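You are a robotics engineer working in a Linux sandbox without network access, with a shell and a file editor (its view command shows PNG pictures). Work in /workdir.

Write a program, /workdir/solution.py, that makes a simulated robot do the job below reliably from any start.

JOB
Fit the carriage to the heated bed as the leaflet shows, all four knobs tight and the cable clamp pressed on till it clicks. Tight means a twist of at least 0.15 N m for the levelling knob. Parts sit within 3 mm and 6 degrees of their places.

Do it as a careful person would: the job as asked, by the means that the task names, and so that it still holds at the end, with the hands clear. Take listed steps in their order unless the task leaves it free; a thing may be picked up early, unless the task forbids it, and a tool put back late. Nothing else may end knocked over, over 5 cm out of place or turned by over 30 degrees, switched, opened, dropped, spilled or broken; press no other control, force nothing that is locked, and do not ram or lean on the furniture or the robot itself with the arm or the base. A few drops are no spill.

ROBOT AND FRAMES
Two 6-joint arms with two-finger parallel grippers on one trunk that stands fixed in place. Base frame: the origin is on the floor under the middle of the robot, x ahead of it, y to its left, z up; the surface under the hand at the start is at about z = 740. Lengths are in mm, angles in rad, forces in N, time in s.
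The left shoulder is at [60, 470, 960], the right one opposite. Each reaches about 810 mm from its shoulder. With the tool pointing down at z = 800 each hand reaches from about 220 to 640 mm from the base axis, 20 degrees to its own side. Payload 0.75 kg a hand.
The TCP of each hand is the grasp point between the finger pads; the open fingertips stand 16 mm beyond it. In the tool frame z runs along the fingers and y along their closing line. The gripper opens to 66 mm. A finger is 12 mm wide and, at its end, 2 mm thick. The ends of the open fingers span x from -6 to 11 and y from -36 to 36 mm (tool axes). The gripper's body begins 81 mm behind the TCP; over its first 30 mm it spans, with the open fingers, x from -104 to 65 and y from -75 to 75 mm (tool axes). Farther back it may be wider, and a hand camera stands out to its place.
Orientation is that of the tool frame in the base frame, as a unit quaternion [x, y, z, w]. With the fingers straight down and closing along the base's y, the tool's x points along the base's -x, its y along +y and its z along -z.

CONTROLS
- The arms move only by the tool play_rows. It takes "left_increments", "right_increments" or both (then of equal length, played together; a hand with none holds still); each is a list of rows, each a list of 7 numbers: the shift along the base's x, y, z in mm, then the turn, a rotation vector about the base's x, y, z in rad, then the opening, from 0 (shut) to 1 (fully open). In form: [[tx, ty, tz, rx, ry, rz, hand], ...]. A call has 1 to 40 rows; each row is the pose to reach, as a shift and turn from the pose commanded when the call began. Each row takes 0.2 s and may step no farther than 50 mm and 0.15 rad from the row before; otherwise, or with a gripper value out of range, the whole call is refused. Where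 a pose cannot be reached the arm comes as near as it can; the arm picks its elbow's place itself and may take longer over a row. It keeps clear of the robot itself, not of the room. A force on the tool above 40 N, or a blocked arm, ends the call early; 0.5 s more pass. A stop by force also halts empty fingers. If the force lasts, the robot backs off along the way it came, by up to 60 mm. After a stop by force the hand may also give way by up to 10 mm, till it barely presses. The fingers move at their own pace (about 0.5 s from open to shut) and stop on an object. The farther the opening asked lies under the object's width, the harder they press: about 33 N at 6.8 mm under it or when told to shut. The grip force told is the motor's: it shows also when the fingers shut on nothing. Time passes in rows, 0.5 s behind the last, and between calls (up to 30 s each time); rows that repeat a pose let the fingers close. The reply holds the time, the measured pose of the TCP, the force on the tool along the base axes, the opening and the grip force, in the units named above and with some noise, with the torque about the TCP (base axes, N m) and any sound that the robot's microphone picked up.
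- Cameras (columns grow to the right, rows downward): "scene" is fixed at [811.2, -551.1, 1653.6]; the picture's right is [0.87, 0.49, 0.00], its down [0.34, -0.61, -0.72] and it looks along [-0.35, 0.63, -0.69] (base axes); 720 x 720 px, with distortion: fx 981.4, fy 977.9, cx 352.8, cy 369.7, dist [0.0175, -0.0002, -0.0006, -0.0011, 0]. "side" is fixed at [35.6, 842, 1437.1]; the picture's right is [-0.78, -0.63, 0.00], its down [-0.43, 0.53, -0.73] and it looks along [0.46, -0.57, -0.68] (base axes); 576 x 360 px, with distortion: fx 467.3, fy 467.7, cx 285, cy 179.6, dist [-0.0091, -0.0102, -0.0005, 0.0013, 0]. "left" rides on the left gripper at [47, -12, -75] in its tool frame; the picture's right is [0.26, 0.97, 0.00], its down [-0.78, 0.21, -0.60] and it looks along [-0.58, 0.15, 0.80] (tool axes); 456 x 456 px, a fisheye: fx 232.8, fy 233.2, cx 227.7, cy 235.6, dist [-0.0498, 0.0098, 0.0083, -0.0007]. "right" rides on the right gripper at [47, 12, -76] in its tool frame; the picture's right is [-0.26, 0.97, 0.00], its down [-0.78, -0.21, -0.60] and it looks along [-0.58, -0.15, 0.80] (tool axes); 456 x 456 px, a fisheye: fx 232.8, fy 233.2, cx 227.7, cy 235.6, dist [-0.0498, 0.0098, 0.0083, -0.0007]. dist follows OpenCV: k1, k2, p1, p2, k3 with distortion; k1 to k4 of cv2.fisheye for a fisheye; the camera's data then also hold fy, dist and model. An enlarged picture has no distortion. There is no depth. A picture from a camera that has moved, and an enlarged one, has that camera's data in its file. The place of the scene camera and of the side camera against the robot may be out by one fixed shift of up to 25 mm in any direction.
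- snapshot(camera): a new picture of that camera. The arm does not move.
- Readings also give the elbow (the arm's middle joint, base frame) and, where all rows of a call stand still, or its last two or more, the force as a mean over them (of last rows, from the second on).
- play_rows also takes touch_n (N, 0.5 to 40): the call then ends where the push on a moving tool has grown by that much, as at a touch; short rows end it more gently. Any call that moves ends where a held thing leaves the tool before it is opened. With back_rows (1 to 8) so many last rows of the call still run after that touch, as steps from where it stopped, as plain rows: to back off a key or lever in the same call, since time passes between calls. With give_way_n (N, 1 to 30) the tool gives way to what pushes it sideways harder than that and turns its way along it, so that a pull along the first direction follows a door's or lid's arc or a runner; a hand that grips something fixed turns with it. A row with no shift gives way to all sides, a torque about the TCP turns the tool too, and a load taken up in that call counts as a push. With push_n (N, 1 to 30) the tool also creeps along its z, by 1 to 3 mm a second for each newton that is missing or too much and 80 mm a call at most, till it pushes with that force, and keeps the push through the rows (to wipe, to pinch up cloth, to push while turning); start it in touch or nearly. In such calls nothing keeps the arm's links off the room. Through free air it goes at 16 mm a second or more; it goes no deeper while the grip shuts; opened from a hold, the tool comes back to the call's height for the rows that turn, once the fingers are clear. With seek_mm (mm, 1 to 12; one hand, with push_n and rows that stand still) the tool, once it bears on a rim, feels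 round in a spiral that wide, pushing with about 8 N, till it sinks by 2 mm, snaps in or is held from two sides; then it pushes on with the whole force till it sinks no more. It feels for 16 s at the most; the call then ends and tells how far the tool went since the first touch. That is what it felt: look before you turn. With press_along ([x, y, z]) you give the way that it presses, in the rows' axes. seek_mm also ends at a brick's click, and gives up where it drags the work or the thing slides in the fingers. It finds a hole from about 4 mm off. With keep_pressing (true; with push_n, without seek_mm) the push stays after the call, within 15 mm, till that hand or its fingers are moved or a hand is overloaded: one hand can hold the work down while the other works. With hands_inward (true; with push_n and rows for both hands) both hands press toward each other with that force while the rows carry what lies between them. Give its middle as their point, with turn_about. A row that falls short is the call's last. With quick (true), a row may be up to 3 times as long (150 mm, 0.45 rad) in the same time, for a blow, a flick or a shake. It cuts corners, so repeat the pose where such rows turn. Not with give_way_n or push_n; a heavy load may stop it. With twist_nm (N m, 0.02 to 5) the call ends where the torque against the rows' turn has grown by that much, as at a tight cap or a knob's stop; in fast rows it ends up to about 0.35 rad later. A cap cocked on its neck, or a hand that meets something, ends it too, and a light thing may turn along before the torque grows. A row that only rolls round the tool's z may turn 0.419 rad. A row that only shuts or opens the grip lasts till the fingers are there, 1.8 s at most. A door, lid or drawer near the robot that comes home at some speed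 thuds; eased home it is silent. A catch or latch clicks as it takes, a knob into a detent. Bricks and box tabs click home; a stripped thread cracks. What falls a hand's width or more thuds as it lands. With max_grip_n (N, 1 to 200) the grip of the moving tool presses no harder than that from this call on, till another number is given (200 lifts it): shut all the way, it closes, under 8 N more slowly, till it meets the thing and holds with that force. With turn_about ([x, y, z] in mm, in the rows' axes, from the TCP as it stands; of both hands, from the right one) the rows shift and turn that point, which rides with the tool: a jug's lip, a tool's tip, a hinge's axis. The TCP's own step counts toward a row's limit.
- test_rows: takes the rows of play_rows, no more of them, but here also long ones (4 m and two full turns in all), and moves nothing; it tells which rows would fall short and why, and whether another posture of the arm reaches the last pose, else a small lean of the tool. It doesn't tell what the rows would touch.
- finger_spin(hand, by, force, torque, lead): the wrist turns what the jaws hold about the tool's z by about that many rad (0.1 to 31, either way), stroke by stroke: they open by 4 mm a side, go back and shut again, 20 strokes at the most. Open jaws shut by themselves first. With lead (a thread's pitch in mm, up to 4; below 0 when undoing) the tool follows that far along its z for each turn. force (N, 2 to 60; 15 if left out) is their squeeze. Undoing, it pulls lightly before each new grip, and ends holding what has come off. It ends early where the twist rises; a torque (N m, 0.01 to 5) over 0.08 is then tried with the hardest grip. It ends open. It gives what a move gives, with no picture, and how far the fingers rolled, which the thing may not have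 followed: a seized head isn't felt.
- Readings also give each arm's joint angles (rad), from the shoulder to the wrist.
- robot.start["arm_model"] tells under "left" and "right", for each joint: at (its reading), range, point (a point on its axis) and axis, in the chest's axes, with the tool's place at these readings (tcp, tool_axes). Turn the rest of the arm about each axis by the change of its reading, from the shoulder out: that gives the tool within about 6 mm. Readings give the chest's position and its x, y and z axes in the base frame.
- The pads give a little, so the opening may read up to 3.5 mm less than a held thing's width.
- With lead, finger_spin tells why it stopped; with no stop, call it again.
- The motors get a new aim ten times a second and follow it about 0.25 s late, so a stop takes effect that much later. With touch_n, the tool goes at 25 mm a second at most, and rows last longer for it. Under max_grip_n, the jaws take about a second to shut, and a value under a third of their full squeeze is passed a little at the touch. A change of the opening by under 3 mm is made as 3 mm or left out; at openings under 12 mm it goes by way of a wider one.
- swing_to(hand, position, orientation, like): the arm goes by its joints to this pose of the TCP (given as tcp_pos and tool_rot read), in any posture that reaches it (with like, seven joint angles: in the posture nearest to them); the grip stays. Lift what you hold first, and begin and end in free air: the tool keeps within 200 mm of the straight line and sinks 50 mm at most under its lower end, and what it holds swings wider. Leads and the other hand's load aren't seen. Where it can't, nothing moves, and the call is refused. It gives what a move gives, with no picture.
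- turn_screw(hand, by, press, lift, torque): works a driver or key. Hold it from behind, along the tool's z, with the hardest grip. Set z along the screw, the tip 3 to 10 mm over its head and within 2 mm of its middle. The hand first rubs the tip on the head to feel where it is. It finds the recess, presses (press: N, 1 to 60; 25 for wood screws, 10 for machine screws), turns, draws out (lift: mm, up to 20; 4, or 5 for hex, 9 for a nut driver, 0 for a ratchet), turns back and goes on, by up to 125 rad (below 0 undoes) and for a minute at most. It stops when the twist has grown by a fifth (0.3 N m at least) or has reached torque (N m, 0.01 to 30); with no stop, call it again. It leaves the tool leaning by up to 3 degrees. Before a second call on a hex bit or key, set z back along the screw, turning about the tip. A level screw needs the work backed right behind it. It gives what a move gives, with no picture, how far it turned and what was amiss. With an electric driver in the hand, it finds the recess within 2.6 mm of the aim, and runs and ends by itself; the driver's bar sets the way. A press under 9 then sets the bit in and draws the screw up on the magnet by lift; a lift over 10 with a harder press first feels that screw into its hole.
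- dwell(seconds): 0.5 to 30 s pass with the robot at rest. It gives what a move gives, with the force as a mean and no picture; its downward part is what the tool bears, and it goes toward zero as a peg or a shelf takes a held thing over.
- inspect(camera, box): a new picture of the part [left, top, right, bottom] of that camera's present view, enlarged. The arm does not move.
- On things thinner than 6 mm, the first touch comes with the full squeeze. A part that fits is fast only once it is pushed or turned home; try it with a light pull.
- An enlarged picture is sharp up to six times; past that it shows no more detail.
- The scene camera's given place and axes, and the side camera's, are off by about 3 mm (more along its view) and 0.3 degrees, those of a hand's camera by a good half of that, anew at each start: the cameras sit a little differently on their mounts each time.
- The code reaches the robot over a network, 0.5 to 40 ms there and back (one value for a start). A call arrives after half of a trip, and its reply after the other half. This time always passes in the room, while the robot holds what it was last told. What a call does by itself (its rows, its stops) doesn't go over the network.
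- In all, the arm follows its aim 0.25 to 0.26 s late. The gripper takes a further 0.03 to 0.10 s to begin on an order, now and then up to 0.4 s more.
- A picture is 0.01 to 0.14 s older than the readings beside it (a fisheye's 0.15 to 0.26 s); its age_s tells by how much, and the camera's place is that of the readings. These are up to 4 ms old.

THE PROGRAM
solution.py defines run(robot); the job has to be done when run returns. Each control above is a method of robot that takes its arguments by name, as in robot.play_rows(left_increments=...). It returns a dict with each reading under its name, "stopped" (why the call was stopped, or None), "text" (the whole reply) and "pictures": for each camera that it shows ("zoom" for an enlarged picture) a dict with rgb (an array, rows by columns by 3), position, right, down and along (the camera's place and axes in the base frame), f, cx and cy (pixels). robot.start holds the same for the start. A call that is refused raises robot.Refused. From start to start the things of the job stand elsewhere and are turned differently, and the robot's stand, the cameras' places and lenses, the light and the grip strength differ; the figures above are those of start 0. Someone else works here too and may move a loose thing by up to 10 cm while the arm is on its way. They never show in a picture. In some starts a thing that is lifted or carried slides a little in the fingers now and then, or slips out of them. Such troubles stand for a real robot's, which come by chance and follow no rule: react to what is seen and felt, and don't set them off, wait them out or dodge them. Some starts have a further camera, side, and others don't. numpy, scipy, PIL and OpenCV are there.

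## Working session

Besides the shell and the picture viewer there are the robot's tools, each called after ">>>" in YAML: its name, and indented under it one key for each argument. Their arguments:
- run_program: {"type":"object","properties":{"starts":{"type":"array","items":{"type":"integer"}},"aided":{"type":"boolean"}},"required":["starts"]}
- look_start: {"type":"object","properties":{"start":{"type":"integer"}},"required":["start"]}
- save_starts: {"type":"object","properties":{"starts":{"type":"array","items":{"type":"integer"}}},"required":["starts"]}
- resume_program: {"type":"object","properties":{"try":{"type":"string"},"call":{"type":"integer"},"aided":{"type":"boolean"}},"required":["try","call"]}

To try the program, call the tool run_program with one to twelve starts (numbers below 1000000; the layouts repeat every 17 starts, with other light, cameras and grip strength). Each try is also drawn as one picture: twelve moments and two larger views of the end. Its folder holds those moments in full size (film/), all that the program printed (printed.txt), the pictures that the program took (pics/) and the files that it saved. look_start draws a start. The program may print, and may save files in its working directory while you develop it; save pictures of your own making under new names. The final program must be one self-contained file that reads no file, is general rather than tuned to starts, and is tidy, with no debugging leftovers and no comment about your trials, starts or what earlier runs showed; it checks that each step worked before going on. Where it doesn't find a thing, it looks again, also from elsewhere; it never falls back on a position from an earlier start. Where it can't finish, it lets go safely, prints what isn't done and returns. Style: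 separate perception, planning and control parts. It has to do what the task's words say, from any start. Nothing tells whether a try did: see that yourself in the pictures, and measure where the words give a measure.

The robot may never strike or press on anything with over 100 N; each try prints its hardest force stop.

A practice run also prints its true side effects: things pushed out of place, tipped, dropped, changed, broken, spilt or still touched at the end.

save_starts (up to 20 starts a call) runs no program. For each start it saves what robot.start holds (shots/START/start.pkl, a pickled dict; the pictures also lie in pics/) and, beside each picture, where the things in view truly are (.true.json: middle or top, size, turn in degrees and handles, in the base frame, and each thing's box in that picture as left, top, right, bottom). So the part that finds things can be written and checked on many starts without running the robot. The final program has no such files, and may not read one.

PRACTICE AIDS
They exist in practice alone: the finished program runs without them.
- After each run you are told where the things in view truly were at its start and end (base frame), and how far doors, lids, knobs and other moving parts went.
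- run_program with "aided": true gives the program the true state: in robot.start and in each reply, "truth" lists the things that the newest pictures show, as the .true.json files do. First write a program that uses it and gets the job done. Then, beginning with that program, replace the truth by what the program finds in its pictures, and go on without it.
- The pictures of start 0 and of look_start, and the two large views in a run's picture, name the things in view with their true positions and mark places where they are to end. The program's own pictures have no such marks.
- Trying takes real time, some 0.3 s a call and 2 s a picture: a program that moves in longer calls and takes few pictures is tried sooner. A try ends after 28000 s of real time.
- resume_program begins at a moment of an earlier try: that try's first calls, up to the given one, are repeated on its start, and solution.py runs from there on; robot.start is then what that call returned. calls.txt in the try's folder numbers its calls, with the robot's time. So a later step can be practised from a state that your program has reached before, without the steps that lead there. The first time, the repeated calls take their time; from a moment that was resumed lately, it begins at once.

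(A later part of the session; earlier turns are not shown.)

```bash
cd /workdir && ls && wc -l src/*.py && cat build.sh dev/opt.py && cat src/10_geometry.py src/20_vision.py
```

```text
build.sh
dev
m.py
pics
runs
shots
solution.py
src
start0
v
  175 src/10_geometry.py
  321 src/20_vision.py
   84 src/25_parts.py
  168 src/30_finding.py
  130 src/40_kinematics.py
  149 src/50_planning.py
  226 src/60_arm.py
  400 src/70_job.py
 1653 total
#!/bin/sh
# build.sh            -> final solution;  build.sh a.py b.py -> with dev files appended
cd /workdir && cat src/*.py "$@" > solution.py && python3 -m py_compile solution.py && rm -rf __pycache__ && wc -l solution.py
STOP_AFTER=5
"""Fit the carriage to the heated bed, in the leaflet's order.

The left hand builds: cable clamp, four spacers, carriage, four knobs. What it
cannot take from straight above is first brought nearer, by either hand. Every
part is set down by sight: the hand's camera measures the bed and the held part
in the same picture. Lengths are in mm, angles in rad, poses are 4 x 4 matrices.
"""
import copy
from collections import namedtuple

import cv2
import numpy as np
from scipy.optimize import least_squares
from scipy.spatial import ConvexHull
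from scipy.spatial.transform import Rotation

# =============================================================================
# Geometry
# =============================================================================

TABLE = 740.0
UP = np.array([0.0, 0.0, 1.0])
TOOL_DOWN = np.diag([-1.0, 1.0, -1.0])
FINGERTIP = 16.0
FULL_OPENING = 66.0

# The parts' own frames have their origin in the middle of the underside. On the
# bed, y points at the cable; the carriage goes on with its axes along the bed's.
BED_HALF, BED_TOP = 90.0, 3.0
STUD_TIP, STUD_RADIUS = 36.0, 2.5
STUDS = [np.array([72.0 * x, 72.0 * y, 0.0]) for x, y in ((1, 1), (-1, -1), (-1, 1), (1, -1))]
PIN_TIP = 11.0
CLAMP_SITE = np.array([0.0, 78.0, BED_TOP])
CLAMP_SIZE = np.array([36.0, 16.0, 14.0])
SPACER_RADIUS, SPACER_HEIGHT = 8.0, 18.0
KNOB_RADIUS, KNOB_HUB, KNOB_HEIGHT = 18.5, 5.0, 14.0
PLATE = 4.0
HANDLE_SIZE = np.array([10.0, 26.0, 24.0])
BEARINGS = [(-31.0, 22.0), (-31.0, -22.0), (31.0, 0.0)]
BEARING_SIZE = np.array([20.0, 32.0, 25.0])
CARRIAGE_SEAT = BED_TOP + SPACER_HEIGHT
KNOB_SEAT = CARRIAGE_SEAT + PLATE


def rotation(vector):
    return cv2.Rodrigues(np.asarray(vector, float))[0]


def rotation_vector(matrix):
    return Rotation.from_matrix(matrix).as_rotvec()


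def about_z(angle):
    return rotation(angle * UP)


def pose(position=(0, 0, 0), axes=np.eye(3)):
    result = np.eye(4)
    result[:3, :3], result[:3, 3] = axes, position
    return result


def inverse(frame):
    return pose(-frame[:3, :3].T @ frame[:3, 3], frame[:3, :3].T)


def apply(frame, points):
    return np.asarray(points, float) @ frame[:3, :3].T + frame[:3, 3]


def shifted(frame, shift):
    return pose(frame[:3, 3] + shift, frame[:3, :3])


def difference(to, start):
    """Shift and rotation vector, in the parent's axes, from one pose to another."""
    return np.r_[to[:3, 3] - start[:3, 3], rotation_vector(to[:3, :3] @ start[:3, :3].T)]


def moved(frame, step):
    return pose(frame[:3, 3] + step[:3], rotation(step[3:]) @ frame[:3, :3])


def yaw_of(frame):
    return np.arctan2(frame[1, 0], frame[0, 0])


def lean_of(frame):
    return np.arccos(np.clip(frame[2, 2], -1, 1))


def standing(xy, yaw=0.0):
    return pose([xy[0], xy[1], TABLE], about_z(yaw))


def levelled(frame):
    return standing(frame[:2, 3], yaw_of(frame))


def hand(position, yaw=0.0, tilt=0.0):
    """A tool pose. At yaw 0 the camera is on the robot's side, and tilt swings the fingers away from it."""
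    return pose(position, about_z(yaw) @ rotation([0, -tilt, 0]) @ TOOL_DOWN)


def wrapped(angle, period=2 * np.pi):
    return (angle + period / 2) % period - period / 2


def length(vector):
    return np.linalg.norm(vector, axis=-1)


def box(low, high):
    return np.array([[x, y, z] for x in (low[0], high[0]) for y in (low[1], high[1]) for z in (low[2], high[2])], float)


def block(size, low=0.0, xy=(0, 0)):
    return box([*(xy - size[:2] / 2), low], [*(xy + size[:2] / 2), size[2]])


def drum(radius, low, high):
    angles = np.arange(12) * np.pi / 6
    return np.array([[radius * np.cos(angle), radius * np.sin(angle), z] for angle in angles for z in (low, high)])


def hull(points):
    """A convex body, as the planes (unit normal, offset) that bound it."""
    return np.unique(ConvexHull(points).equations.round(5), axis=0)


def carried(frame, bodies):
    back = inverse(frame)
    return [body @ back for body in bodies]


def gap(points, bodies):
    """How far, at least, all points stay from all bodies."""
    return min(((points @ body[:, :3].T + body[:, 3]).max(1).min() for body in bodies), default=np.inf)


def unhidden(points, eye, bodies, margin=1.0):
    """Which points are seen from `eye` past the bodies, grown by `margin`."""
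    free = np.ones(len(points), bool)
    for body in bodies:
        here = body[:, :3] @ eye + body[:, 3] - margin
        rise = (points - eye) @ body[:, :3].T + 1e-9
        crossing = -here / rise
        free &= np.where(rise < 0, crossing, 0).max(1) >= np.where(rise > 0, np.minimum(crossing, 1), 1).min(1)
    return free


def finger_outlines(opening, levels):
    """Each finger's cross-sections at these levels of the tool frame, with a small margin."""
    def size(tip, middle, root):
        return np.interp(levels, [-70, -30, FINGERTIP], [root, middle, tip])

    fronts, backs, insides, outsides = size(-7, -8, -10), size(12, 25, 26), size(0, 0, 0), size(4, 29, 36)
    return [np.vstack([np.c_[x, side * (opening / 2 + y), levels]
                       for x in (fronts, (fronts + backs) / 2, backs) for y in (insides, outsides)])
            for side in (1, -1)]


def finger_bodies(opening):
    return [hull(outline) for outline in finger_outlines(opening, np.array([FINGERTIP, -30, -70]))]


# The underside of the gripper's body and the corners of its camera, in the tool frame.
PALM = np.array([[x, y, -81] for x in np.linspace(-104, 65, 12) for y in np.linspace(-75, 75, 11)]
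                + [[x, y, z] for x, z in ((66, -60), (78, -80)) for y in np.linspace(-40, 40, 9)], float)


def hand_points(opening):
    return np.vstack(finger_outlines(opening, np.arange(FINGERTIP, -70, -3.0)) + [PALM])


# =============================================================================
# Perception: pictures
# =============================================================================

def camera_pose(picture):
    axes = np.array([picture["right"], picture["down"], picture["along"]], float).T
    return pose(picture["position"], Rotation.from_matrix(axes).as_matrix())


class View:
    """A picture, its lens, the camera's pose, and the bodies (camera frame) that block its sight."""

    def __init__(self, picture, where, blockers=()):
        self.pose = where
        self.rgb = cv2.GaussianBlur(np.asarray(picture["rgb"], np.float32), (0, 0), 0.6)
        self.size = np.array(self.rgb.shape[1::-1])
        self.focal = np.array([picture["f"], picture.get("fy", picture["f"])], float)
        self.centre = np.array([picture["cx"], picture["cy"]], float) - 0.5
        self.fisheye = picture.get("model") == "fisheye"
        self.dist = np.array(picture.get("dist", np.zeros(5)), float)
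        self.blockers = list(blockers)

    def past(self, bodies):
        """The same view, knowing that these bodies block it too."""
        view = copy.copy(self)
        view.blockers = self.blockers + carried(inverse(self.pose), bodies)
        return view

    def _fisheye_gain(self, angle):
        return np.polyval(np.r_[self.dist[3::-1], 1.0], angle ** 2)

    def pixels(self, points):
        """Pixels of points given in the camera frame."""
        across, depth = points[..., :2], points[..., 2:]
        if self.fisheye:
            radius = length(across)[..., None] + 1e-9
            angle = np.arctan2(radius, depth)
            flat = across / radius * angle * self._fisheye_gain(angle)
        else:
            flat = across / np.maximum(depth, 1e-3)
            square = (flat ** 2).sum(-1, keepdims=True)
            skew = self.dist[3:1:-1]
            flat = flat * (1 + square * (self.dist[0] + square * self.dist[1])
                           + 2 * (flat @ skew)[..., None]) + square * skew
        return flat * self.focal + self.centre

    def project(self, points):
        return self.pixels(apply(inverse(self.pose), points))

    def rays(self, pixels):
        """Unit directions of pixels, in the camera frame."""
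        flat = (np.asarray(pixels, float) - self.centre) / self.focal
        if self.fisheye:
            angle = radius = length(flat)[..., None] + 1e-9
            for _ in range(6):
                angle = radius / self._fisheye_gain(angle)
            return np.concatenate([flat / radius * np.sin(angle), np.cos(angle)], -1)
        rays = np.concatenate([flat, np.ones_like(flat[..., :1])], -1)
        for _ in range(3):
            rays[..., :2] -= (self.pixels(rays) - pixels) / self.focal
        return rays / length(rays)[..., None]

    def on_level(self, pixels, z):
        rays = self.rays(pixels) @ self.pose[:3, :3].T
        return self.pose[:3, 3] + rays * (z - self.pose[2, 3]) / np.minimum(rays[..., 2:], -1e-3)

    def shows(self, points):
        """Which points of the camera frame lie in the picture and are not blocked."""
        pixels = self.pixels(points)
        inside = (points[:, 2] > 5) & (pixels > 3).all(1) & (pixels < self.size - 4).all(1)
        inside &= points[:, 2] > 0.5 * length(points)
        return inside & unhidden(points, np.zeros(3), self.blockers)

    def sees(self, points):
        return self.shows(apply(inverse(self.pose), np.atleast_2d(points)))

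    def colours(self, pixels):
        pixels = np.asarray(pixels, np.float32)
        return cv2.remap(self.rgb, pixels[..., 0], pixels[..., 1], cv2.INTER_LINEAR, borderMode=cv2.BORDER_REPLICATE)

    def from_above(self, middle, half, cell):
        """The level through `middle` as a map (columns along x, rows along y), and what of it is in sight."""
        axis = np.arange(-half, half + cell / 2, cell)
        x, y = np.meshgrid(axis, axis)
        points = np.dstack([x, y, np.zeros_like(x)]) + middle
        return self.colours(self.project(points)), self.sees(points.reshape(-1, 3)).reshape(x.shape)


# =============================================================================
# Perception: the parts' edges, and poses fitted to them
# =============================================================================

# An edge's look: the mix of red, green and blue that rises across it, by how
# much at least, how sharply it is placed (mm), and how far (mm) it can be
# sought before the next one like it would be met.
Look = namedtuple("Look", "red green blue contrast blur reach", defaults=(99.0,))
BED_RIM = Look(-0.7, 0, 1, 10, 0.12)
BED_FOOT = BED_RIM._replace(blur=0.6)
LABEL = Look(0.5, 0.5, 0, 25, 0.08)
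TRACE = Look(0.33, 0.33, 0.33, 2.5, 0.1, 2.0)
WARM = Look(0.7, 0, -0.7, 14, 0.08)
LIT_TOP = Look(0.5, 0.5, 0, 6, 0.1)
BORE = Look(0.5, 0.5, 0, 10, 0.1, 2.5)
BLUE = Look(-0.5, -0.5, 1, 7, 0.15)
BLUE_TOP = Look(0, 0.5, 0.5, 6, 0.3)
METAL = Look(1, 0, -0.2, 12, 0.1)

POINT, TANGENT, SIDE, MIX = slice(0, 3), slice(3, 6), slice(6, 9), slice(9, 12)
CONTRAST, BLUR, REACH = 12, 13, 14


def line(start, end, side, look, step=2.0):
    """Samples of a straight edge; the look's mix is higher towards `side`."""
    start, end = np.array(start, float), np.array(end, float)
    span = length(end - start)
    count = max(1, int(span / step))
    points = start + (end - start) * (np.arange(count)[:, None] + 0.5) / count
    return np.hstack([points, np.tile(np.r_[(end - start) / span, side, look], (count, 1))])


def arc(middle, radius, outward, look, count, towards=0.0, half=np.pi):
    """Samples of a level arc; `radius` may be a function of the angle."""
    def at(angles):
        size = radius(angles) if callable(radius) else np.full(len(angles), radius)
        return np.c_[size * np.cos(angles), size * np.sin(angles), 0 * angles] + middle

    angles = towards + half * ((np.arange(count) + 0.5) * 2 / count - 1)
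    tangents = at(angles + 1e-3) - at(angles - 1e-3)
    tangents /= length(tangents)[:, None]
    return np.hstack([at(angles), tangents, outward * np.cross(tangents, UP), np.tile(look, (count, 1))])


def drum_edges(eye, radius, low, high, count):
    """A warm-coloured upright drum, as seen from `eye`."""
    bearing = np.arctan2(eye[1], eye[0])
    size = radius(np.linspace(0, 1, 30)).max() if callable(radius) else radius
    front = np.arccos(min(1.0, size / max(length(eye[:2]), 1e-6)))
    edges = [arc(high * UP, radius, -1, WARM, count, bearing + np.pi, np.pi - front)]
    if front > 0.3:
        edges.append(arc(high * UP, radius, -1, LIT_TOP, count // 2, bearing, front))
        edges.append(arc(low * UP, radius, -1, WARM, count // 2, bearing, front))
        for angle in () if callable(radius) else (bearing - front, bearing + front):
            out = about_z(angle)[:, 0]
            edges.append(line(size * out + low * UP, size * out + high * UP, -out, WARM, 1.5))
    return edges


def spacer_edges(eye):
    bore = arc(SPACER_HEIGHT * UP, 2.8, 1, BORE, 16)
    return np.vstack(drum_edges(eye, SPACER_RADIUS, 0, SPACER_HEIGHT, 32) + [bore])


def squeezed(model, ratio):
    """The same model, narrowed along its y."""
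    scale = np.array([1, ratio, 1])
    return lambda eye: model(eye / scale) * np.r_[np.tile(scale, 3), np.ones(len(Look._fields))]


def knob_rim(angles):
    return KNOB_RADIUS + 0.6 * np.cos(12 * angles)


def knob_edges(eye):
    bore = arc(KNOB_HEIGHT * UP, 2.8, 1, BORE, 20)
    return np.vstack(drum_edges(eye, knob_rim, KNOB_HUB, KNOB_HEIGHT, 96) + [bore])


def block_edges(eye, size, low, outline, top_look, inset):
    """An upright block whose upper edges are rounded so that they seem `inset` further in."""
    edges = []
    for axis in (0, 1):
        for sign in (1, -1):
            out, along = sign * np.eye(3)[axis], np.eye(3)[1 - axis]
            face, half = out * size[axis] / 2, along * (size[1 - axis] / 2 - 1.5)
            shown = eye @ out > size[axis] / 2
            top = face + size[2] * UP - inset * (out + UP)
            edges.append(line(top - half, top + half, -out, top_look if shown else outline, 1.2))
            if not shown:
                continue
            if low is not None:
                edges.append(line(face - half + low * UP, face + half + low * UP, UP, outline, 1.2))
            for end in (along, -along):
                if eye @ end < size[1 - axis] / 2:
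                    corner = face + end * size[1 - axis] / 2
                    edges.append(line(corner + (size[2] - 13) * UP, corner + (size[2] - 2) * UP, -end, outline, 1.2))
    return np.vstack(edges)


def clamp_edges(eye):
    edges = block_edges(eye, CLAMP_SIZE, 0.0, BLUE, BLUE_TOP, 0.18)
    tunnel = (np.abs(edges[:, 0]) < 7) & (edges[:, 2] < 0.5)
    return edges[~tunnel]


CARRIAGE_BLOCKS = [block(HANDLE_SIZE, PLATE)] + [block(BEARING_SIZE, PLATE, xy) for xy in BEARINGS]
CARRIAGE_TOWERS = [hull(points) for points in CARRIAGE_BLOCKS]


def carriage_edges(eye):
    edges = []
    for quarter in range(4):
        turn = about_z(quarter * np.pi / 2)
        along, across = turn @ [0.7071, 0.7071, 0], turn @ [-0.7071, 0.7071, 0]
        hole = turn @ STUDS[0] + PLATE * UP
        edges.append(line(turn @ [44, -27, PLATE], turn @ [44, 27, PLATE], -turn[:, 0], METAL))
        edges += [line(hole + 11 * side - 48 * along, hole + 11 * side, -side, METAL) for side in (across, -across)]
        edges.append(arc(hole, 11.0, -1, METAL, 16, (quarter + 0.5) * np.pi / 2, np.pi / 2))
        edges.append(arc(hole, 3.0, 1, METAL._replace(reach=3.0), 12))
    edges = np.vstack(edges)
    return edges[unhidden(edges[:, POINT], eye, CARRIAGE_TOWERS)]


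def printed_edges():
    """The label and the heater track on the bed."""
    edges = []
    for sign in (1, -1):
        x, y = 36.2 * sign, 9.1 * sign - 72.7
        edges.append(line([x, -80, BED_TOP], [x, -65.4, BED_TOP], [-sign, 0, 0], LABEL, 1.5))
        edges.append(line([-34, y, BED_TOP], [34, y, BED_TOP], [0, -sign, 0], LABEL))
    for row in range(22):
        bend = (-1) ** row
        y = 57.39 - 5.513 * row - 0.08 * bend
        edges += [line([-72, y + 1.41 * sign, BED_TOP], [72, y + 1.41 * sign, BED_TOP], [0, -sign, 0], TRACE, 9)
                  for sign in (1, -1)]
        if row < 21:
            edges.append(line([79.1 * bend, y, BED_TOP], [79.1 * bend, y - 5.5, BED_TOP], [-bend, 0, 0], TRACE, 2.5))
            edges.append(line([76.3 * bend, y - 1.5, BED_TOP], [76.3 * bend, y - 4, BED_TOP], [bend, 0, 0], TRACE))
    return np.vstack(edges)


PRINTED_EDGES = printed_edges()


def bed_edges(eye):
    edges = [PRINTED_EDGES]
    for quarter in range(4):
        turn = about_z(quarter * np.pi / 2)
        z, look = (0.0, BED_FOOT) if eye @ turn[:, 0] > BED_HALF else (BED_TOP, BED_RIM)
        edges.append(line(turn @ [BED_HALF, -87, z], turn @ [BED_HALF, 87, z], turn[:, 0], look, 2.5))
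    return np.vstack(edges)


Match = namedtuple("Match", "view points pixels normals sigmas scales found firm")
Fit = namedtuple("Fit", "pose share count spread")


def match_edges(view, edges, placed, reach):
    """Seek each edge sample across its own direction, up to `reach` mm from where `placed` puts it."""
    edges = edges[view.shows(apply(placed, edges[:, POINT])) & (edges[:, REACH] >= reach)]
    if not len(edges):
        return None
    points = apply(placed, edges[:, POINT])
    pixels = view.pixels(points)
    tangents = view.pixels(points + 0.1 * edges[:, TANGENT] @ placed[:3, :3].T) - pixels
    tangents /= length(tangents)[:, None] + 1e-12
    normals = tangents[:, ::-1] * [-1, 1]
    scales = 10 * ((view.pixels(points + 0.1 * edges[:, SIDE] @ placed[:3, :3].T) - pixels) * normals).sum(1)
    normals, scales = normals * np.sign(scales)[:, None], np.abs(scales)

    limits = np.clip(reach * scales, 1.5, 60)[:, None]
    steps = int(np.ceil(2 * limits.max())) + 4
    offsets = 0.5 * np.arange(-steps, steps + 1)
    scan = pixels[:, None] + offsets[:, None] * normals[:, None]
    colours = sum(view.colours(scan + aside * tangents[:, None]) for aside in (-1.2, 0, 1.2)) / 3
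    profile = (colours * edges[:, None, MIX]).sum(-1)
    rise = profile[:, 4:] - profile[:, :-4]
    before, here, after, offsets = rise[:, :-2], rise[:, 1:-1], rise[:, 2:], offsets[3:-3]
    peaks = (here > before) & (here >= after) & (np.abs(offsets) <= limits) & (here > edges[:, CONTRAST, None])
    best = np.where(peaks, here * (1 - 0.5 * np.abs(offsets) / limits), 0).argmax(1)
    pick = np.arange(len(best)), best
    fine = 0.25 * (before[pick] - after[pick]) / np.minimum(before[pick] - 2 * here[pick] + after[pick], -1e-6)
    pixels = pixels + (offsets[best] + np.clip(fine, -0.5, 0.5))[:, None] * normals
    keep = scales * np.minimum(edges[:, REACH], 10) > 1.8
    sigmas = np.hypot(0.15, edges[:, BLUR] * scales)
    return Match(view, edges[keep, POINT], pixels[keep], normals[keep], sigmas[keep], scales[keep],
                 peaks[pick][keep], edges[keep, REACH] > TRACE.reach)


def edge_errors(match, placed):
    """Errors of matched edges, and their slopes by shift and turn of the part, in units of their sigma."""
    arms = match.points @ placed[:3, :3].T
    points = arms + placed[:3, 3]
    pixels = match.view.pixels(points)
    slopes = np.stack([((match.view.pixels(points + 0.01 * axis) - pixels) * match.normals).sum(1) * 100
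                       for axis in np.eye(3)], 1)
    errors = ((match.pixels - pixels) * match.normals).sum(1)
    return errors / match.sigmas, np.c_[slopes, np.cross(arms, slopes)] / match.sigmas[:, None]


def fit_pose(views, model, guess, reaches, shift=5.0, lean=0.01, spin=0.1, start=None):
    """Fit an edge model to views from one camera pose.

    `shift`, `lean` and `spin` say how far the part may be from `guess`. The fit
    tells the share of the unmistakable edges that agree, the number of all that
    agree, and the covariance of the pose (camera axes).
    """
    camera = views[0].pose
    expected = inverse(camera) @ guess
    placed = expected if start is None else inverse(camera) @ start
    prior = np.zeros((6, 6))
    prior[:3, :3] = np.eye(3) / shift ** 2
    prior[3:, 3:] = expected[:3, :3] @ np.diag(np.array([lean, lean, spin]) ** -2.0) @ expected[:3, :3].T
    for reach in reaches:
        edges = model(inverse(placed)[:3, 3])
        matches = [m for m in (match_edges(view, edges, placed, reach) for view in views) if m is not None]
        if sum(m.found.sum() for m in matches) < 8:
            return Fit(guess, 0.0, 0.0, np.linalg.inv(prior))
        found = np.concatenate([m.found for m in matches])
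        widths = reach * np.concatenate([m.scales / m.sigmas for m in matches])
        for step in range(1, 6):
            errors, slopes = map(np.concatenate, zip(*(edge_errors(m, placed) for m in matches)))
            weights = found / (1 + (errors / np.maximum(2.5, widths * 0.6 ** step)) ** 2) ** 2
            # Neighbouring samples err alike, so each counts for a quarter.
            information = slopes.T @ (slopes * weights[:, None]) / 4 + prior
            pull = slopes.T @ (weights * errors) / 4 + prior @ difference(expected, placed)
            placed = moved(placed, np.linalg.solve(information, pull))
    firm = np.concatenate([m.firm for m in matches])
    agree = found & (np.abs(errors) < 3.5)
    return Fit(camera @ placed, (agree & firm).sum() / max(firm.sum(), 12), agree.sum(), np.linalg.inv(information))
```

```bash
cd /workdir && cat src/25_parts.py src/30_finding.py
```

```text
# =============================================================================
# The parts, the steps, and what is known about the table
# =============================================================================

class Kind:
    """A sort of part.

    `solids` bound it. `turns` are the yaws that leave it the same, `grips` the
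    hand's yaws on it with the width there, `tips` the height of the fingertips
    above its underside, and `squeeze` the most it is gripped with (N).
    """

    def __init__(self, name, edges, solids, turns, grips, tips=4.0, squeeze=200):
        self.name, self.edges, self.turns, self.grips, self.tips, self.squeeze = name, edges, turns, grips, tips, squeeze
        self.points = np.vstack(solids)
        self.bodies = [hull(solid) for solid in solids]
        self.height = self.points[:, 2].max()
        self.radius = length(self.points[:, :2]).max()


ALL_ROUND = np.arange(24) * np.pi / 12
CARRIAGE_ARMS = [box([-113, -11, 0], [113, 11, PLATE]) @ about_z(angle) for angle in (np.pi / 4, -np.pi / 4)]

CLAMP = Kind("cable clamp", clamp_edges, [block(CLAMP_SIZE)], (0, np.pi),
             [(quarter * np.pi / 2, CLAMP_SIZE[1 - quarter % 2]) for quarter in range(4)])
SPACER = Kind("spacer", spacer_edges, [drum(SPACER_RADIUS, 0, SPACER_HEIGHT)], ALL_ROUND,
              [(yaw, 2 * SPACER_RADIUS) for yaw in ALL_ROUND], squeeze=14)
CARRIAGE = Kind("carriage", carriage_edges, [box([-44, -44, 0], [44, 44, PLATE])] + CARRIAGE_ARMS + CARRIAGE_BLOCKS,
                (0,), [(yaw, HANDLE_SIZE[0]) for yaw in (np.pi / 2, -np.pi / 2)], tips=10.0)
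KNOB = Kind("knob", knob_edges, [drum(KNOB_RADIUS + 0.6, KNOB_HUB, KNOB_HEIGHT), drum(6, 0, KNOB_HUB)], ALL_ROUND,
            [(yaw, 2 * KNOB_RADIUS) for yaw in ALL_ROUND])
SMALL_KINDS = (CLAMP, SPACER, KNOB)

BED_BODIES = [hull(box([-BED_HALF, -BED_HALF, 0], [BED_HALF, BED_HALF, BED_TOP]))]
BED_FITTINGS = [hull(box([-15, 52, 0], [15, 117, PIN_TIP + 1]))] + [hull(drum(3, 0, STUD_TIP) + stud) for stud in STUDS]

# A part's place on the bed, and the height of the pins or studs that it goes over.
Step = namedtuple("Step", "kind seat tip")
STEPS = ([Step(CLAMP, tuple(CLAMP_SITE), PIN_TIP)]
         + [Step(SPACER, tuple(stud + BED_TOP * UP), STUD_TIP) for stud in STUDS]
         + [Step(CARRIAGE, (0, 0, CARRIAGE_SEAT), STUD_TIP)]
         + [Step(KNOB, tuple(stud + KNOB_SEAT * UP), STUD_TIP) for stud in STUDS])


class Part:
    def __init__(self, kind, where):
        self.kind, self.pose = kind, where

    @property
    def place(self):
        return self.pose[:3, 3]

    @property
    def points(self):
        return apply(self.pose, self.kind.points)

    @property
    def bodies(self):
        return carried(self.pose, self.kind.bodies)


class Bench:
    """The bed with the steps fitted to it, the loose parts, and the leaflet's body."""

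    def __init__(self):
        self.bed = None
        self.fitted, self.loose, self.leaflet = [], [], []

    def seated(self, step):
        return Part(step.kind, self.bed @ pose(step.seat))

    def on_bed(self, but=None):
        fitted = [body for step in self.fitted if step is not but for body in self.seated(step).bodies]
        return carried(self.bed, BED_FITTINGS) + fitted

    def bodies(self, but=None):
        """Everything that a hand must keep clear of, except one part or step."""
        loose = [body for part in self.loose if part is not but for body in part.bodies]
        return carried(self.bed, BED_BODIES) + self.on_bed(but) + loose + self.leaflet

    def spares(self, kind):
        return [part for part in self.loose if part.kind is kind]


# =============================================================================
# Perception: finding things
# =============================================================================

# The part of the table that belongs to this job; another kit lies to its right.
AREA_LOW, AREA_HIGH = np.array([230.0, -225.0]), np.array([800.0, 720.0])

Colours = namedtuple("Colours", "yellow red orange blue table white")
Blob = namedtuple("Blob", "middle yaw long wide whole")


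def colour_masks(rgb):
    logs = np.log(cv2.GaussianBlur(rgb, (0, 0), 0.8) + 8)
    red, blue = logs[..., 0] - logs[..., 1], logs[..., 2] - logs[..., 1]
    lit, cool = rgb.max(-1) > 35, blue - red
    table = lit & (cool > 0.2) & (red < 0)
    usual = min(np.median(cool[table]), 0.55) if table.any() else 0.45
    bright = np.median(logs[..., 1][table]) if table.any() else 4.8
    warm = lit & (red > 0.3)
    return Colours(yellow=lit & (blue < -0.55) & (red < 0.3),
                   red=warm & (blue > -0.4 * red), orange=warm & (blue <= -0.4 * red),
                   blue=table & (cool > usual + 0.27), table=table,
                   white=(np.abs(cool) < 0.2) & (logs[..., 1] > bright + 0.25))


def blobs(view, mask, z):
    """The patches of a mask, laid onto level `z`, that lie in the job's area."""
    count, labels = cv2.connectedComponents(mask.astype(np.uint8))
    found = []
    for label in np.nonzero(np.bincount(labels.ravel(), minlength=count) >= 14)[0][1:]:
        patch = labels == label
        outline = max(cv2.findContours(patch.astype(np.uint8), cv2.RETR_EXTERNAL, cv2.CHAIN_APPROX_NONE)[0], key=len)
        points = view.on_level(outline[:, 0].astype(float), z)
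        middle, sides, angle = cv2.minAreaRect(points[:, :2].astype(np.float32))
        if (middle > AREA_LOW).all() and (middle < AREA_HIGH).all():
            yaw = np.radians(angle) + (sides[1] > sides[0]) * np.pi / 2
            whole = view.sees(points + 0.15 * (points - [*middle, z])).all()
            found.append((Blob(np.array(middle), yaw, max(sides), min(sides), whole), patch))
    return found


def best_fit(fits):
    return max(fits, key=lambda fit: fit.count * fit.share, default=None)


def fit_bed(views, guess, doubt, lean):
    """The bed near `guess`. Its track repeats, so it only counts once the outline and label fit."""
    reaches = [reach for reach in (12, 8, 5, 3.5) if reach < 2 * doubt] + [2.5, 2.5, 1.5, 0.8]
    return fit_pose(views, bed_edges, guess, reaches, shift=doubt, lean=lean, spin=0.02 * doubt)


def find_bed(view, lean):
    """The bed, by its yellow label; `lean` is how far the camera may be tipped."""
    fits = []
    for label, _ in blobs(view, colour_masks(view.rgb).yellow, TABLE + BED_TOP):
        if 58 < label.long < 88 and 10 < label.wide < 28:
            for yaw in (label.yaw, label.yaw + np.pi):
                fit = fit_bed([view], standing(label.middle, yaw) @ pose([0, 72.7, 0]), 10, lean)
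                fits.append(fit_bed([view], fit.pose, 5, lean))
    best = best_fit(fits)
    return best if best and best.share > 0.6 and best.count > 120 else None


def bearings_show(view, carriage):
    """How much darker the carriage is where its bearings should be than where none should."""
    spots = np.array([[-32, 23], [-32, -23], [-32, 30], [-32, -30], [32, 0]])
    here, there = (view.colours(view.project(apply(carriage, np.c_[sign * spots, np.full(5, 15.0)]))[None])
                   for sign in (1, -1))
    return there.mean() - here.mean()


def find_carriage(view, colours):
    """The carriage on the table, by its yellow handle."""
    fits = []
    for handle, _ in blobs(view, colours.yellow, TABLE + HANDLE_SIZE[2] - 3):
        if 18 < handle.long < 48 and handle.wide > 7 and view.sees(np.r_[handle.middle, TABLE + HANDLE_SIZE[2]])[0]:
            for turn in np.radians(np.arange(-45, 45, 10)):
                fits.append(fit_pose([view], carriage_edges, standing(handle.middle, handle.yaw + turn),
                                     [9, 6, 4, 2, 1], shift=6, lean=0.01, spin=0.2))
    best = best_fit(fits)
    if not best or best.share < 0.5 or best.count < 100:
        return None
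    choices = [best.pose @ pose(axes=about_z(quarter * np.pi / 2)) for quarter in range(4)]
    facing = max(choices, key=lambda choice: bearings_show(view, choice))
    return fit_pose([view], carriage_edges, facing, [2, 1], shift=3)


def good(fit, share=0.55, count=25):
    return fit is not None and fit.share >= share and fit.count >= count


def fit_standing(view, kind, guess, doubt):
    """A part that stands upright within `doubt` mm of `guess`, whichever way its lobes or sides are turned."""
    turns = {KNOB: np.arange(4) * np.pi / 24, CLAMP: (0, 0.3, -0.3)}.get(kind, (0,))
    reaches = [reach for reach in (8, 5) if reach < 1.5 * doubt] + [3, 2, 1, 0.6]
    return best_fit([fit_pose([view], kind.edges, guess @ pose(axes=about_z(turn)), reaches, doubt, 0.004, 0.15)
                     for turn in turns])


def fit_held(views, kind, guess):
    """A part in the fingers, where it may have slid or tipped. They squeeze a spacer a little."""
    model, spin = (squeezed(kind.edges, 0.96), 0.001) if kind is SPACER else (kind.edges, 0.1)
    fit = fit_pose(views, model, guess, [5, 3, 2, 1, 0.6], 3, 0.03, spin)
    if good(fit, 0.7):
        return fit
    starts = [guess @ pose([0, 0, -drop], rotation(np.multiply(axis, tip)))
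              for drop in (0, 5) for axis, tip in (([0, 1, 0], -0.25), ([0, 1, 0], 0.25), ([1, 0, 0], -0.25),
                                                   ([1, 0, 0], 0.25), ([0, 0, 1], 0.26))]
    return best_fit([fit] + [fit_pose(views, model, start, [5, 3, 2, 1, 0.6], 5, 0.15, spin) for start in starts])


def coloured(colours, kind):
    return {CLAMP: colours.blue, SPACER: colours.orange, KNOB: colours.red}[kind]


def sighted_parts(view, colours):
    """Rough poses of the small parts whose colour and size show in a view."""
    parts = []
    for kind in SMALL_KINDS:
        level = TABLE + 0.6 * kind.height
        for blob, _ in blobs(view, coloured(colours, kind), level):
            near = length(np.r_[blob.middle, level] - view.pose[:3, 3]) < 480
            sized = blob.wide > 9 and 1.2 * kind.radius < blob.long < 2 * kind.radius + 35
            if near and sized and view.sees(np.r_[blob.middle, level])[0]:
                parts.append(Part(kind, standing(blob.middle, blob.yaw)))
    return parts


def shows_gone(view, colours, part):
    """Whether the view has a clear sight of a small part's place, and its colour is not there."""
    outline = view.project(part.points)
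    if length(part.place - view.pose[:3, 3]) > 400 or not view.sees(part.points).all():
        return False
    inside = cv2.fillConvexPoly(np.zeros(view.size[::-1], np.uint8), cv2.convexHull(outline.astype(np.int32)), 1) > 0
    return coloured(colours, part.kind)[inside].mean() < 0.1


LEAFLET_SLOPE, LEAFLET_HEIGHT, LEAFLET_DEPTH, LEAFLET_WIDTH = 1.96, 265.0, 200.0, 420.0


def find_leaflet(views):
    """The leaflet's body, by its foot: the straight border between the table and the white card behind it."""
    points = []
    for view in views:
        rgb, seen = view.from_above([700, 200, TABLE], 400, 2.0)
        colours = colour_masks(rgb)
        table, white = colours.table & seen, colours.white & seen
        rows, columns = np.nonzero(table[:, :-7] & table[:, 2:-5] & white[:, 5:-2] & ~table[:, 7:] & ~white[:, 3:-4])
        points.append(np.c_[300 + 2.0 * (columns + 4), -200 + 2.0 * rows])
    points = np.vstack(points)
    points = points[(points[:, 0] > 540) & (points[:, 0] < AREA_HIGH[0])]
    best = points[:0]
    for yaw in np.radians(np.arange(-30, 31)):
        depths = points @ about_z(yaw)[:2, 0]
        for depth in np.unique(np.round(depths / 2) * 2):
            near = np.abs(depths - depth) < 3.5
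            best = points[near] if near.sum() > len(best) else best
    if len(best) < 40 or np.ptp(best[:, 1]) < 100:
        return []
    slope, offset = np.polyfit(best[:, 1], best[:, 0], 1)
    low, high = np.percentile(best[:, 1], [1, 99])
    middle = (low + high) / 2
    half = max(LEAFLET_WIDTH - (high - low) / 2, LEAFLET_WIDTH / 2 + 5)
    section = (0, 0), (LEAFLET_HEIGHT / LEAFLET_SLOPE, LEAFLET_HEIGHT), (LEAFLET_DEPTH, 0)
    wedge = hull([[x, y, z] for x, z in section for y in (-half, half)])
    return carried(standing([offset + slope * middle, middle], -np.arctan(slope)), [wedge])
```

```bash
cd /workdir && cat src/40_kinematics.py src/50_planning.py
```

```text
# =============================================================================
# Planning: the arm's joints and their calibration
# =============================================================================

JOINTS = [0, 1, 3, 4, 5, 6]
LIMIT_MARGINS = np.array([0.1, 0.1, 0.4, 1.6, 0.1, 0.15])
LEVER = np.array([1.0, 1.0, 1.0, 200.0, 200.0, 200.0])


class Chain:
    """One arm's six joints, as the robot describes them."""

    def __init__(self, model, chest):
        axes = np.array(model["axis"])[JOINTS] @ chest[:3, :3].T
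        self.axes = axes / length(axes)[:, None]
        self.points = apply(chest, np.array(model["point"])[JOINTS])
        self.home = np.array(model["at"])[JOINTS]
        self.limits = np.array(model["range"])[JOINTS]
        self.shoulder = self.points[1]
        self.tool = chest @ pose(model["tcp"], Rotation.from_matrix(np.array(model["tool_axes"]).T).as_matrix())

    def links(self, joints):
        """How each link has moved from the described posture."""
        links = [np.eye(4)]
        for axis, point, angle in zip(self.axes, self.points, joints - self.home):
            turn = rotation(axis * angle)
            links.append(links[-1] @ pose(point - turn @ point, turn))
        return np.array(links[1:])

    def forward(self, joints):
        return self.links(joints)[-1] @ self.tool

    def reach(self, joints):
        return length(self.forward(joints)[:2, 3] - self.shoulder[:2])

    def slopes(self, joints):
        """The tool's pose, and its shift and turn by each joint."""
        links = self.links(joints)
        tool = links[-1] @ self.tool
        axes = np.einsum("nij,nj->ni", links[:, :3, :3], self.axes)
        points = np.einsum("nij,nj->ni", links[:, :3, :3], self.points) + links[:, :3, 3]
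        return tool, np.c_[np.cross(axes, tool[:3, 3] - points), axes].T

    def solve(self, target, joints):
        """The joints that come nearest to `target`, starting from `joints`."""
        for _ in range(25):
            tool, slopes = self.slopes(joints)
            error, slopes = difference(target, tool) * LEVER, slopes * LEVER[:, None]
            if np.abs(error).max() < 0.003:
                break
            step = np.linalg.solve(slopes.T @ slopes + 4 * np.eye(6), slopes.T @ error)
            joints = joints + step * min(1.0, 0.5 / np.abs(step).max())
        return joints

    def posture(self, target):
        """Joints for `target`, elbow up and well inside their limits, or None."""
        wrist = target[:3, 3] - target[:3, 2] * length(self.tool[:3, 3] - self.points[4]) - self.shoulder
        if length(wrist) > length(self.points[2] - self.shoulder) + length(self.points[4] - self.points[2]):
            return None
        seed = np.array([np.arctan2(wrist[1], wrist[0]) * self.axes[0, 2], 0.5, 1.2, 0.0, 1.2, 0.0])
        tool, slopes = self.slopes(seed)
        seed[5] = difference(target, tool)[3:] @ slopes[3:, 5]
        joints = self.solve(target, seed)
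        joints[5] = wrapped(joints[5])
        inside = np.minimum(joints - self.limits[:, 0], self.limits[:, 1] - joints) > LIMIT_MARGINS
        return joints if inside.all() and length(difference(target, self.forward(joints)) * LEVER) < 0.1 else None


Sight = namedtuple("Sight", "joints placed spread")


def whitener(sight):
    """Weights for the error of a pose in the camera frame, allowing for the arm's own play."""
    swing = np.eye(6)
    swing[:3, 3:] = np.cross(np.eye(3), sight.placed[:3, 3]).T
    play = swing @ np.diag([0.5] * 3 + [0.0025] * 3) ** 2 @ swing.T
    return np.linalg.inv(np.linalg.cholesky(sight.spread + play))


class Calibration:
    """What the motors do not tell: the joints' zero errors, the camera's seat, and how the two arms' frames differ."""

    SPREADS = np.array([0.04] * 6 + [1.5] * 3 + [0.003] * 3)

    def __init__(self, chain, mount):
        self.chain, self.given_mount = chain, mount
        self.errors = np.zeros(12)
        self.base = np.eye(4)

    @property
    def offsets(self):
        return self.errors[:6]

    @property
    def mount(self):
        return moved(self.given_mount, self.errors[6:])

    def tool(self, joints):
        return self.base @ self.chain.forward(joints + self.offsets)

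    def camera(self, joints):
        return self.tool(joints) @ self.mount

    def posture(self, target):
        joints = self.chain.posture(inverse(self.base) @ target)
        return None if joints is None else joints - self.offsets

    def solve(self, target, joints):
        return self.chain.solve(inverse(self.base) @ target, joints + self.offsets) - self.offsets

    def adjust(self, sights, bed):
        """Fit the errors to sights of the bed, which lies flat near `bed`. Returns its pose and the sights' misfits."""
        weights = [whitener(sight) for sight in sights]
        spreads = np.r_[self.SPREADS, 30, 30, 1.0, 0.15]

        def lying(values):
            return moved(levelled(bed), np.r_[values[12:15], 0, 0, values[15]])

        def misfits(scaled):
            self.errors = (scaled * spreads)[:12]
            flat = lying(scaled * spreads)
            return np.array([weight @ difference(sight.placed, inverse(self.camera(sight.joints)) @ flat)
                             for sight, weight in zip(sights, weights)])

        start = np.r_[self.errors, np.zeros(4)] / spreads
        best = least_squares(lambda scaled: np.r_[misfits(scaled).ravel(), scaled], start,
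                             loss="soft_l1", f_scale=2.0).x
        return lying(best * spreads), length(misfits(best))


# =============================================================================
# Planning: where the hand goes
# =============================================================================

CRUISE = 60.0
ROOM = 8.0
STROKE = 2.75

Grasp = namedtuple("Grasp", "tool opening width tilt")


def hand_yaw(tool):
    return np.arctan2(-tool[0, 1], tool[1, 1])


def cruising(tool, load=None):
    """The pose over `tool` at which the fingers and their load pass above everything."""
    points = np.array([[0, 0, FINGERTIP]]) if load is None else load.points
    return shifted(tool, (TABLE + CRUISE - apply(tool, points)[:, 2].min()) * UP)


def clearance(tool, opening, bodies):
    points = apply(tool, hand_points(opening))
    return gap(points, bodies), points[:, 2].min() - TABLE


def crowding(tool, opening, bodies):
    """What it costs to come so close to the bodies; no price is enough for touching them or the table."""
    room, floor = clearance(tool, opening, bodies)
    return np.inf if room < 0.5 or floor < -1.5 else (max(0.0, ROOM - room) / ROOM) ** 2


def reaches(arm, tool, spare=3.0):
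    """Whether the arm gets to a pose and to the cruising height above it, with some mm to spare."""
    outward = np.r_[(tool[:2, 3] - arm.chain.shoulder[:2]), 0]
    further = shifted(tool, spare * outward / length(outward))
    return all(arm.posture(shifted(further, height * UP)) is not None for height in (CRUISE, 0))


def gripping(part, yaw, tilt=0.0, tips=None):
    """The tool's pose with the middle of its pads on the part."""
    height = (part.kind.tips if tips is None else tips) + FINGERTIP * np.cos(tilt) + 6 * np.sin(tilt)
    return hand(part.place + height * UP - 9 * np.sin(tilt) * about_z(yaw)[:, 0], yaw, tilt)


def plan_grasps(arm, part, bench, steepest):
    """The ways to take a part, best first: upright, clear of its neighbours, and with little turning."""
    bodies, options = bench.bodies(but=part), []
    for turn, width in part.kind.grips:
        yaw = yaw_of(part.pose) + turn
        for tilt in np.arange(0, steepest + 0.01, 0.05):
            tool = gripping(part, yaw, tilt)
            if reaches(arm, tool):
                turning = abs(wrapped(yaw - hand_yaw(arm.tool)))
                for play, price in ((10, 0),) if part.kind is CARRIAGE else ((15, 0), (9, 0.3)):
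                    cost = tilt + price + 0.08 * turning + crowding(tool, width + play, bodies)
                    options.append((cost, Grasp(tool, width + play, width, tilt)))
                break
    return [grasp for cost, grasp in sorted(options, key=lambda option: option[0]) if np.isfinite(cost)]


def plan_seat(arm, load, opening, step, bench):
    """The held part's pose on its seat (bed frame), turned so that the camera is over the bed; or None."""
    bodies, options = bench.bodies(), []
    for turn in step.kind.turns:
        seat = pose(step.seat, about_z(turn))
        tool = bench.bed @ seat @ inverse(load.pose)
        if reaches(arm, tool) and abs(arm.posture(tool)[5]) < STROKE:
            camera_side = tool[:3, 0] @ bench.bed[:3, :3] @ np.array(step.seat) / (length(step.seat[:2]) + 1)
            options.append((0.3 * camera_side + crowding(tool, opening, bodies), seat))
    cost, seat = min(options, key=lambda option: option[0], default=(np.inf, None))
    return seat if np.isfinite(cost) else None


def plan_fetch(arm, part, step, bench):
    """A grasp with which the part can also be fitted, or None."""
    for grasp in plan_grasps(arm, part, bench, 0.45 if part.kind in (SPACER, KNOB) else 0.3)[:6]:
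        load = Part(part.kind, inverse(grasp.tool) @ part.pose)
        if plan_seat(arm, load, grasp.opening, step, bench) is not None:
            return grasp
    return None


def plan_spot(arm, builder, load, opening, bench):
    """A free place near the hand where its load can stand, and be taken from straight above by the builder."""
    here, bodies, spots = arm.tool @ load.pose, bench.bodies(), []
    for x in np.arange(290, 560, 15):
        for y in np.arange(-110, 590, 15):
            part = Part(load.kind, standing([x, y], yaw_of(here)))
            room = gap(part.points, bodies)
            if room > 8 and part.points[:, 0].min() > 275:
                spots.append((length(part.place - here[:3, 3]) + 10 * max(0.0, 40 - room), part))
    for _, part in sorted(spots, key=lambda spot: spot[0]):
        if reaches(builder, gripping(part, 0.0), spare=12):
            for turn in (0, 0.4, -0.4, 0.8, -0.8):
                spot = part.pose @ pose(axes=about_z(turn))
                tool = spot @ inverse(load.pose)
                lift = max(0.0, 1 - clearance(tool, opening, [])[1]) * UP
                if reaches(arm, tool) and crowding(shifted(tool, lift), opening, bodies) < 0.1:
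                    return shifted(spot, lift)
    return None


def plan_route(arm, target, load, bench):
    """Waypoints: up to the cruising height, across, and down. The hand turns well away from the leaflet."""
    first, last = (max(tool, cruising(tool, load), key=lambda way: way[2, 3]) for tool in (arm.tool, target))
    for back in (0, 50, 100, 150):
        ends = [shifted(tool, [min(0.0, max(-back, 400 - tool[0, 3])), 0, 0]) for tool in (first, last)]
        way = arm.straight_way(*ends, np.linspace(0, 1, 14))
        rooms = [gap(apply(tool, hand_points(FULL_OPENING)), bench.leaflet) for tool in way]
        if min(rooms) >= min(rooms[0] - 3, rooms[-1] - 3, 25):
            break
    route = [arm.tool, first, *ends, last, target]
    return [tool for before, tool in zip(route, route[1:]) if length(difference(tool, before) * LEVER) > 4]


def plan_stroke(arm, knob, opening, tips, bodies):
    """The longest range of the roll joint over which the open hand stays clear round a knob."""
    joints = arm.posture(gripping(knob, 0.0, tips=tips))
    if joints is None:
        return None
    best = run = []
    for roll in np.linspace(-STROKE, STROKE, 23):
        free = clearance(arm.calibration.tool(np.r_[joints[:5], roll]), opening, bodies)[0] > 0
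        run = run + [roll] if free else []
        best = max(best, run, key=len)
    return (best[0], best[-1]) if len(best) > 4 else None


def plan_sights(arm, view, bed, count):
    """Poses that show the bed well, in postures as unlike one another as can be."""
    marks = bed_edges(UP)[::12, POINT]
    options = []
    for x in np.arange(290, bed[0, 3] + 61, 70):
        for y in bed[1, 3] + np.arange(-320, 241, 80):
            for z, yaw, tilt in ((z, yaw, tilt) for z in (130, 210) for yaw in ALL_ROUND[::2] for tilt in (0, 0.4)):
                tool = hand([x, y, TABLE + z], yaw, tilt)
                placed = inverse(tool @ arm.calibration.mount) @ bed
                if length(placed[:3, 3]) < 430 and view.shows(apply(placed, marks)).mean() > 0.6:
                    joints = arm.posture(tool)
                    if joints is not None and abs(joints[5]) < STROKE:
                        options.append((joints * [1, 1, 1, 1, 1, 0.6], length(placed[:3, 3]), tool))
    chosen = []
    for _ in range(min(count, len(options))):
        taken = [arm.joints * [1, 1, 1, 1, 1, 0.6]] + [option[0] for option in chosen]
        chosen.append(max(options, key=lambda option: length(option[0] - taken).min() / option[1]))
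    return [tool for joints, _, tool in sorted(chosen, key=lambda option: option[0][5])]
```

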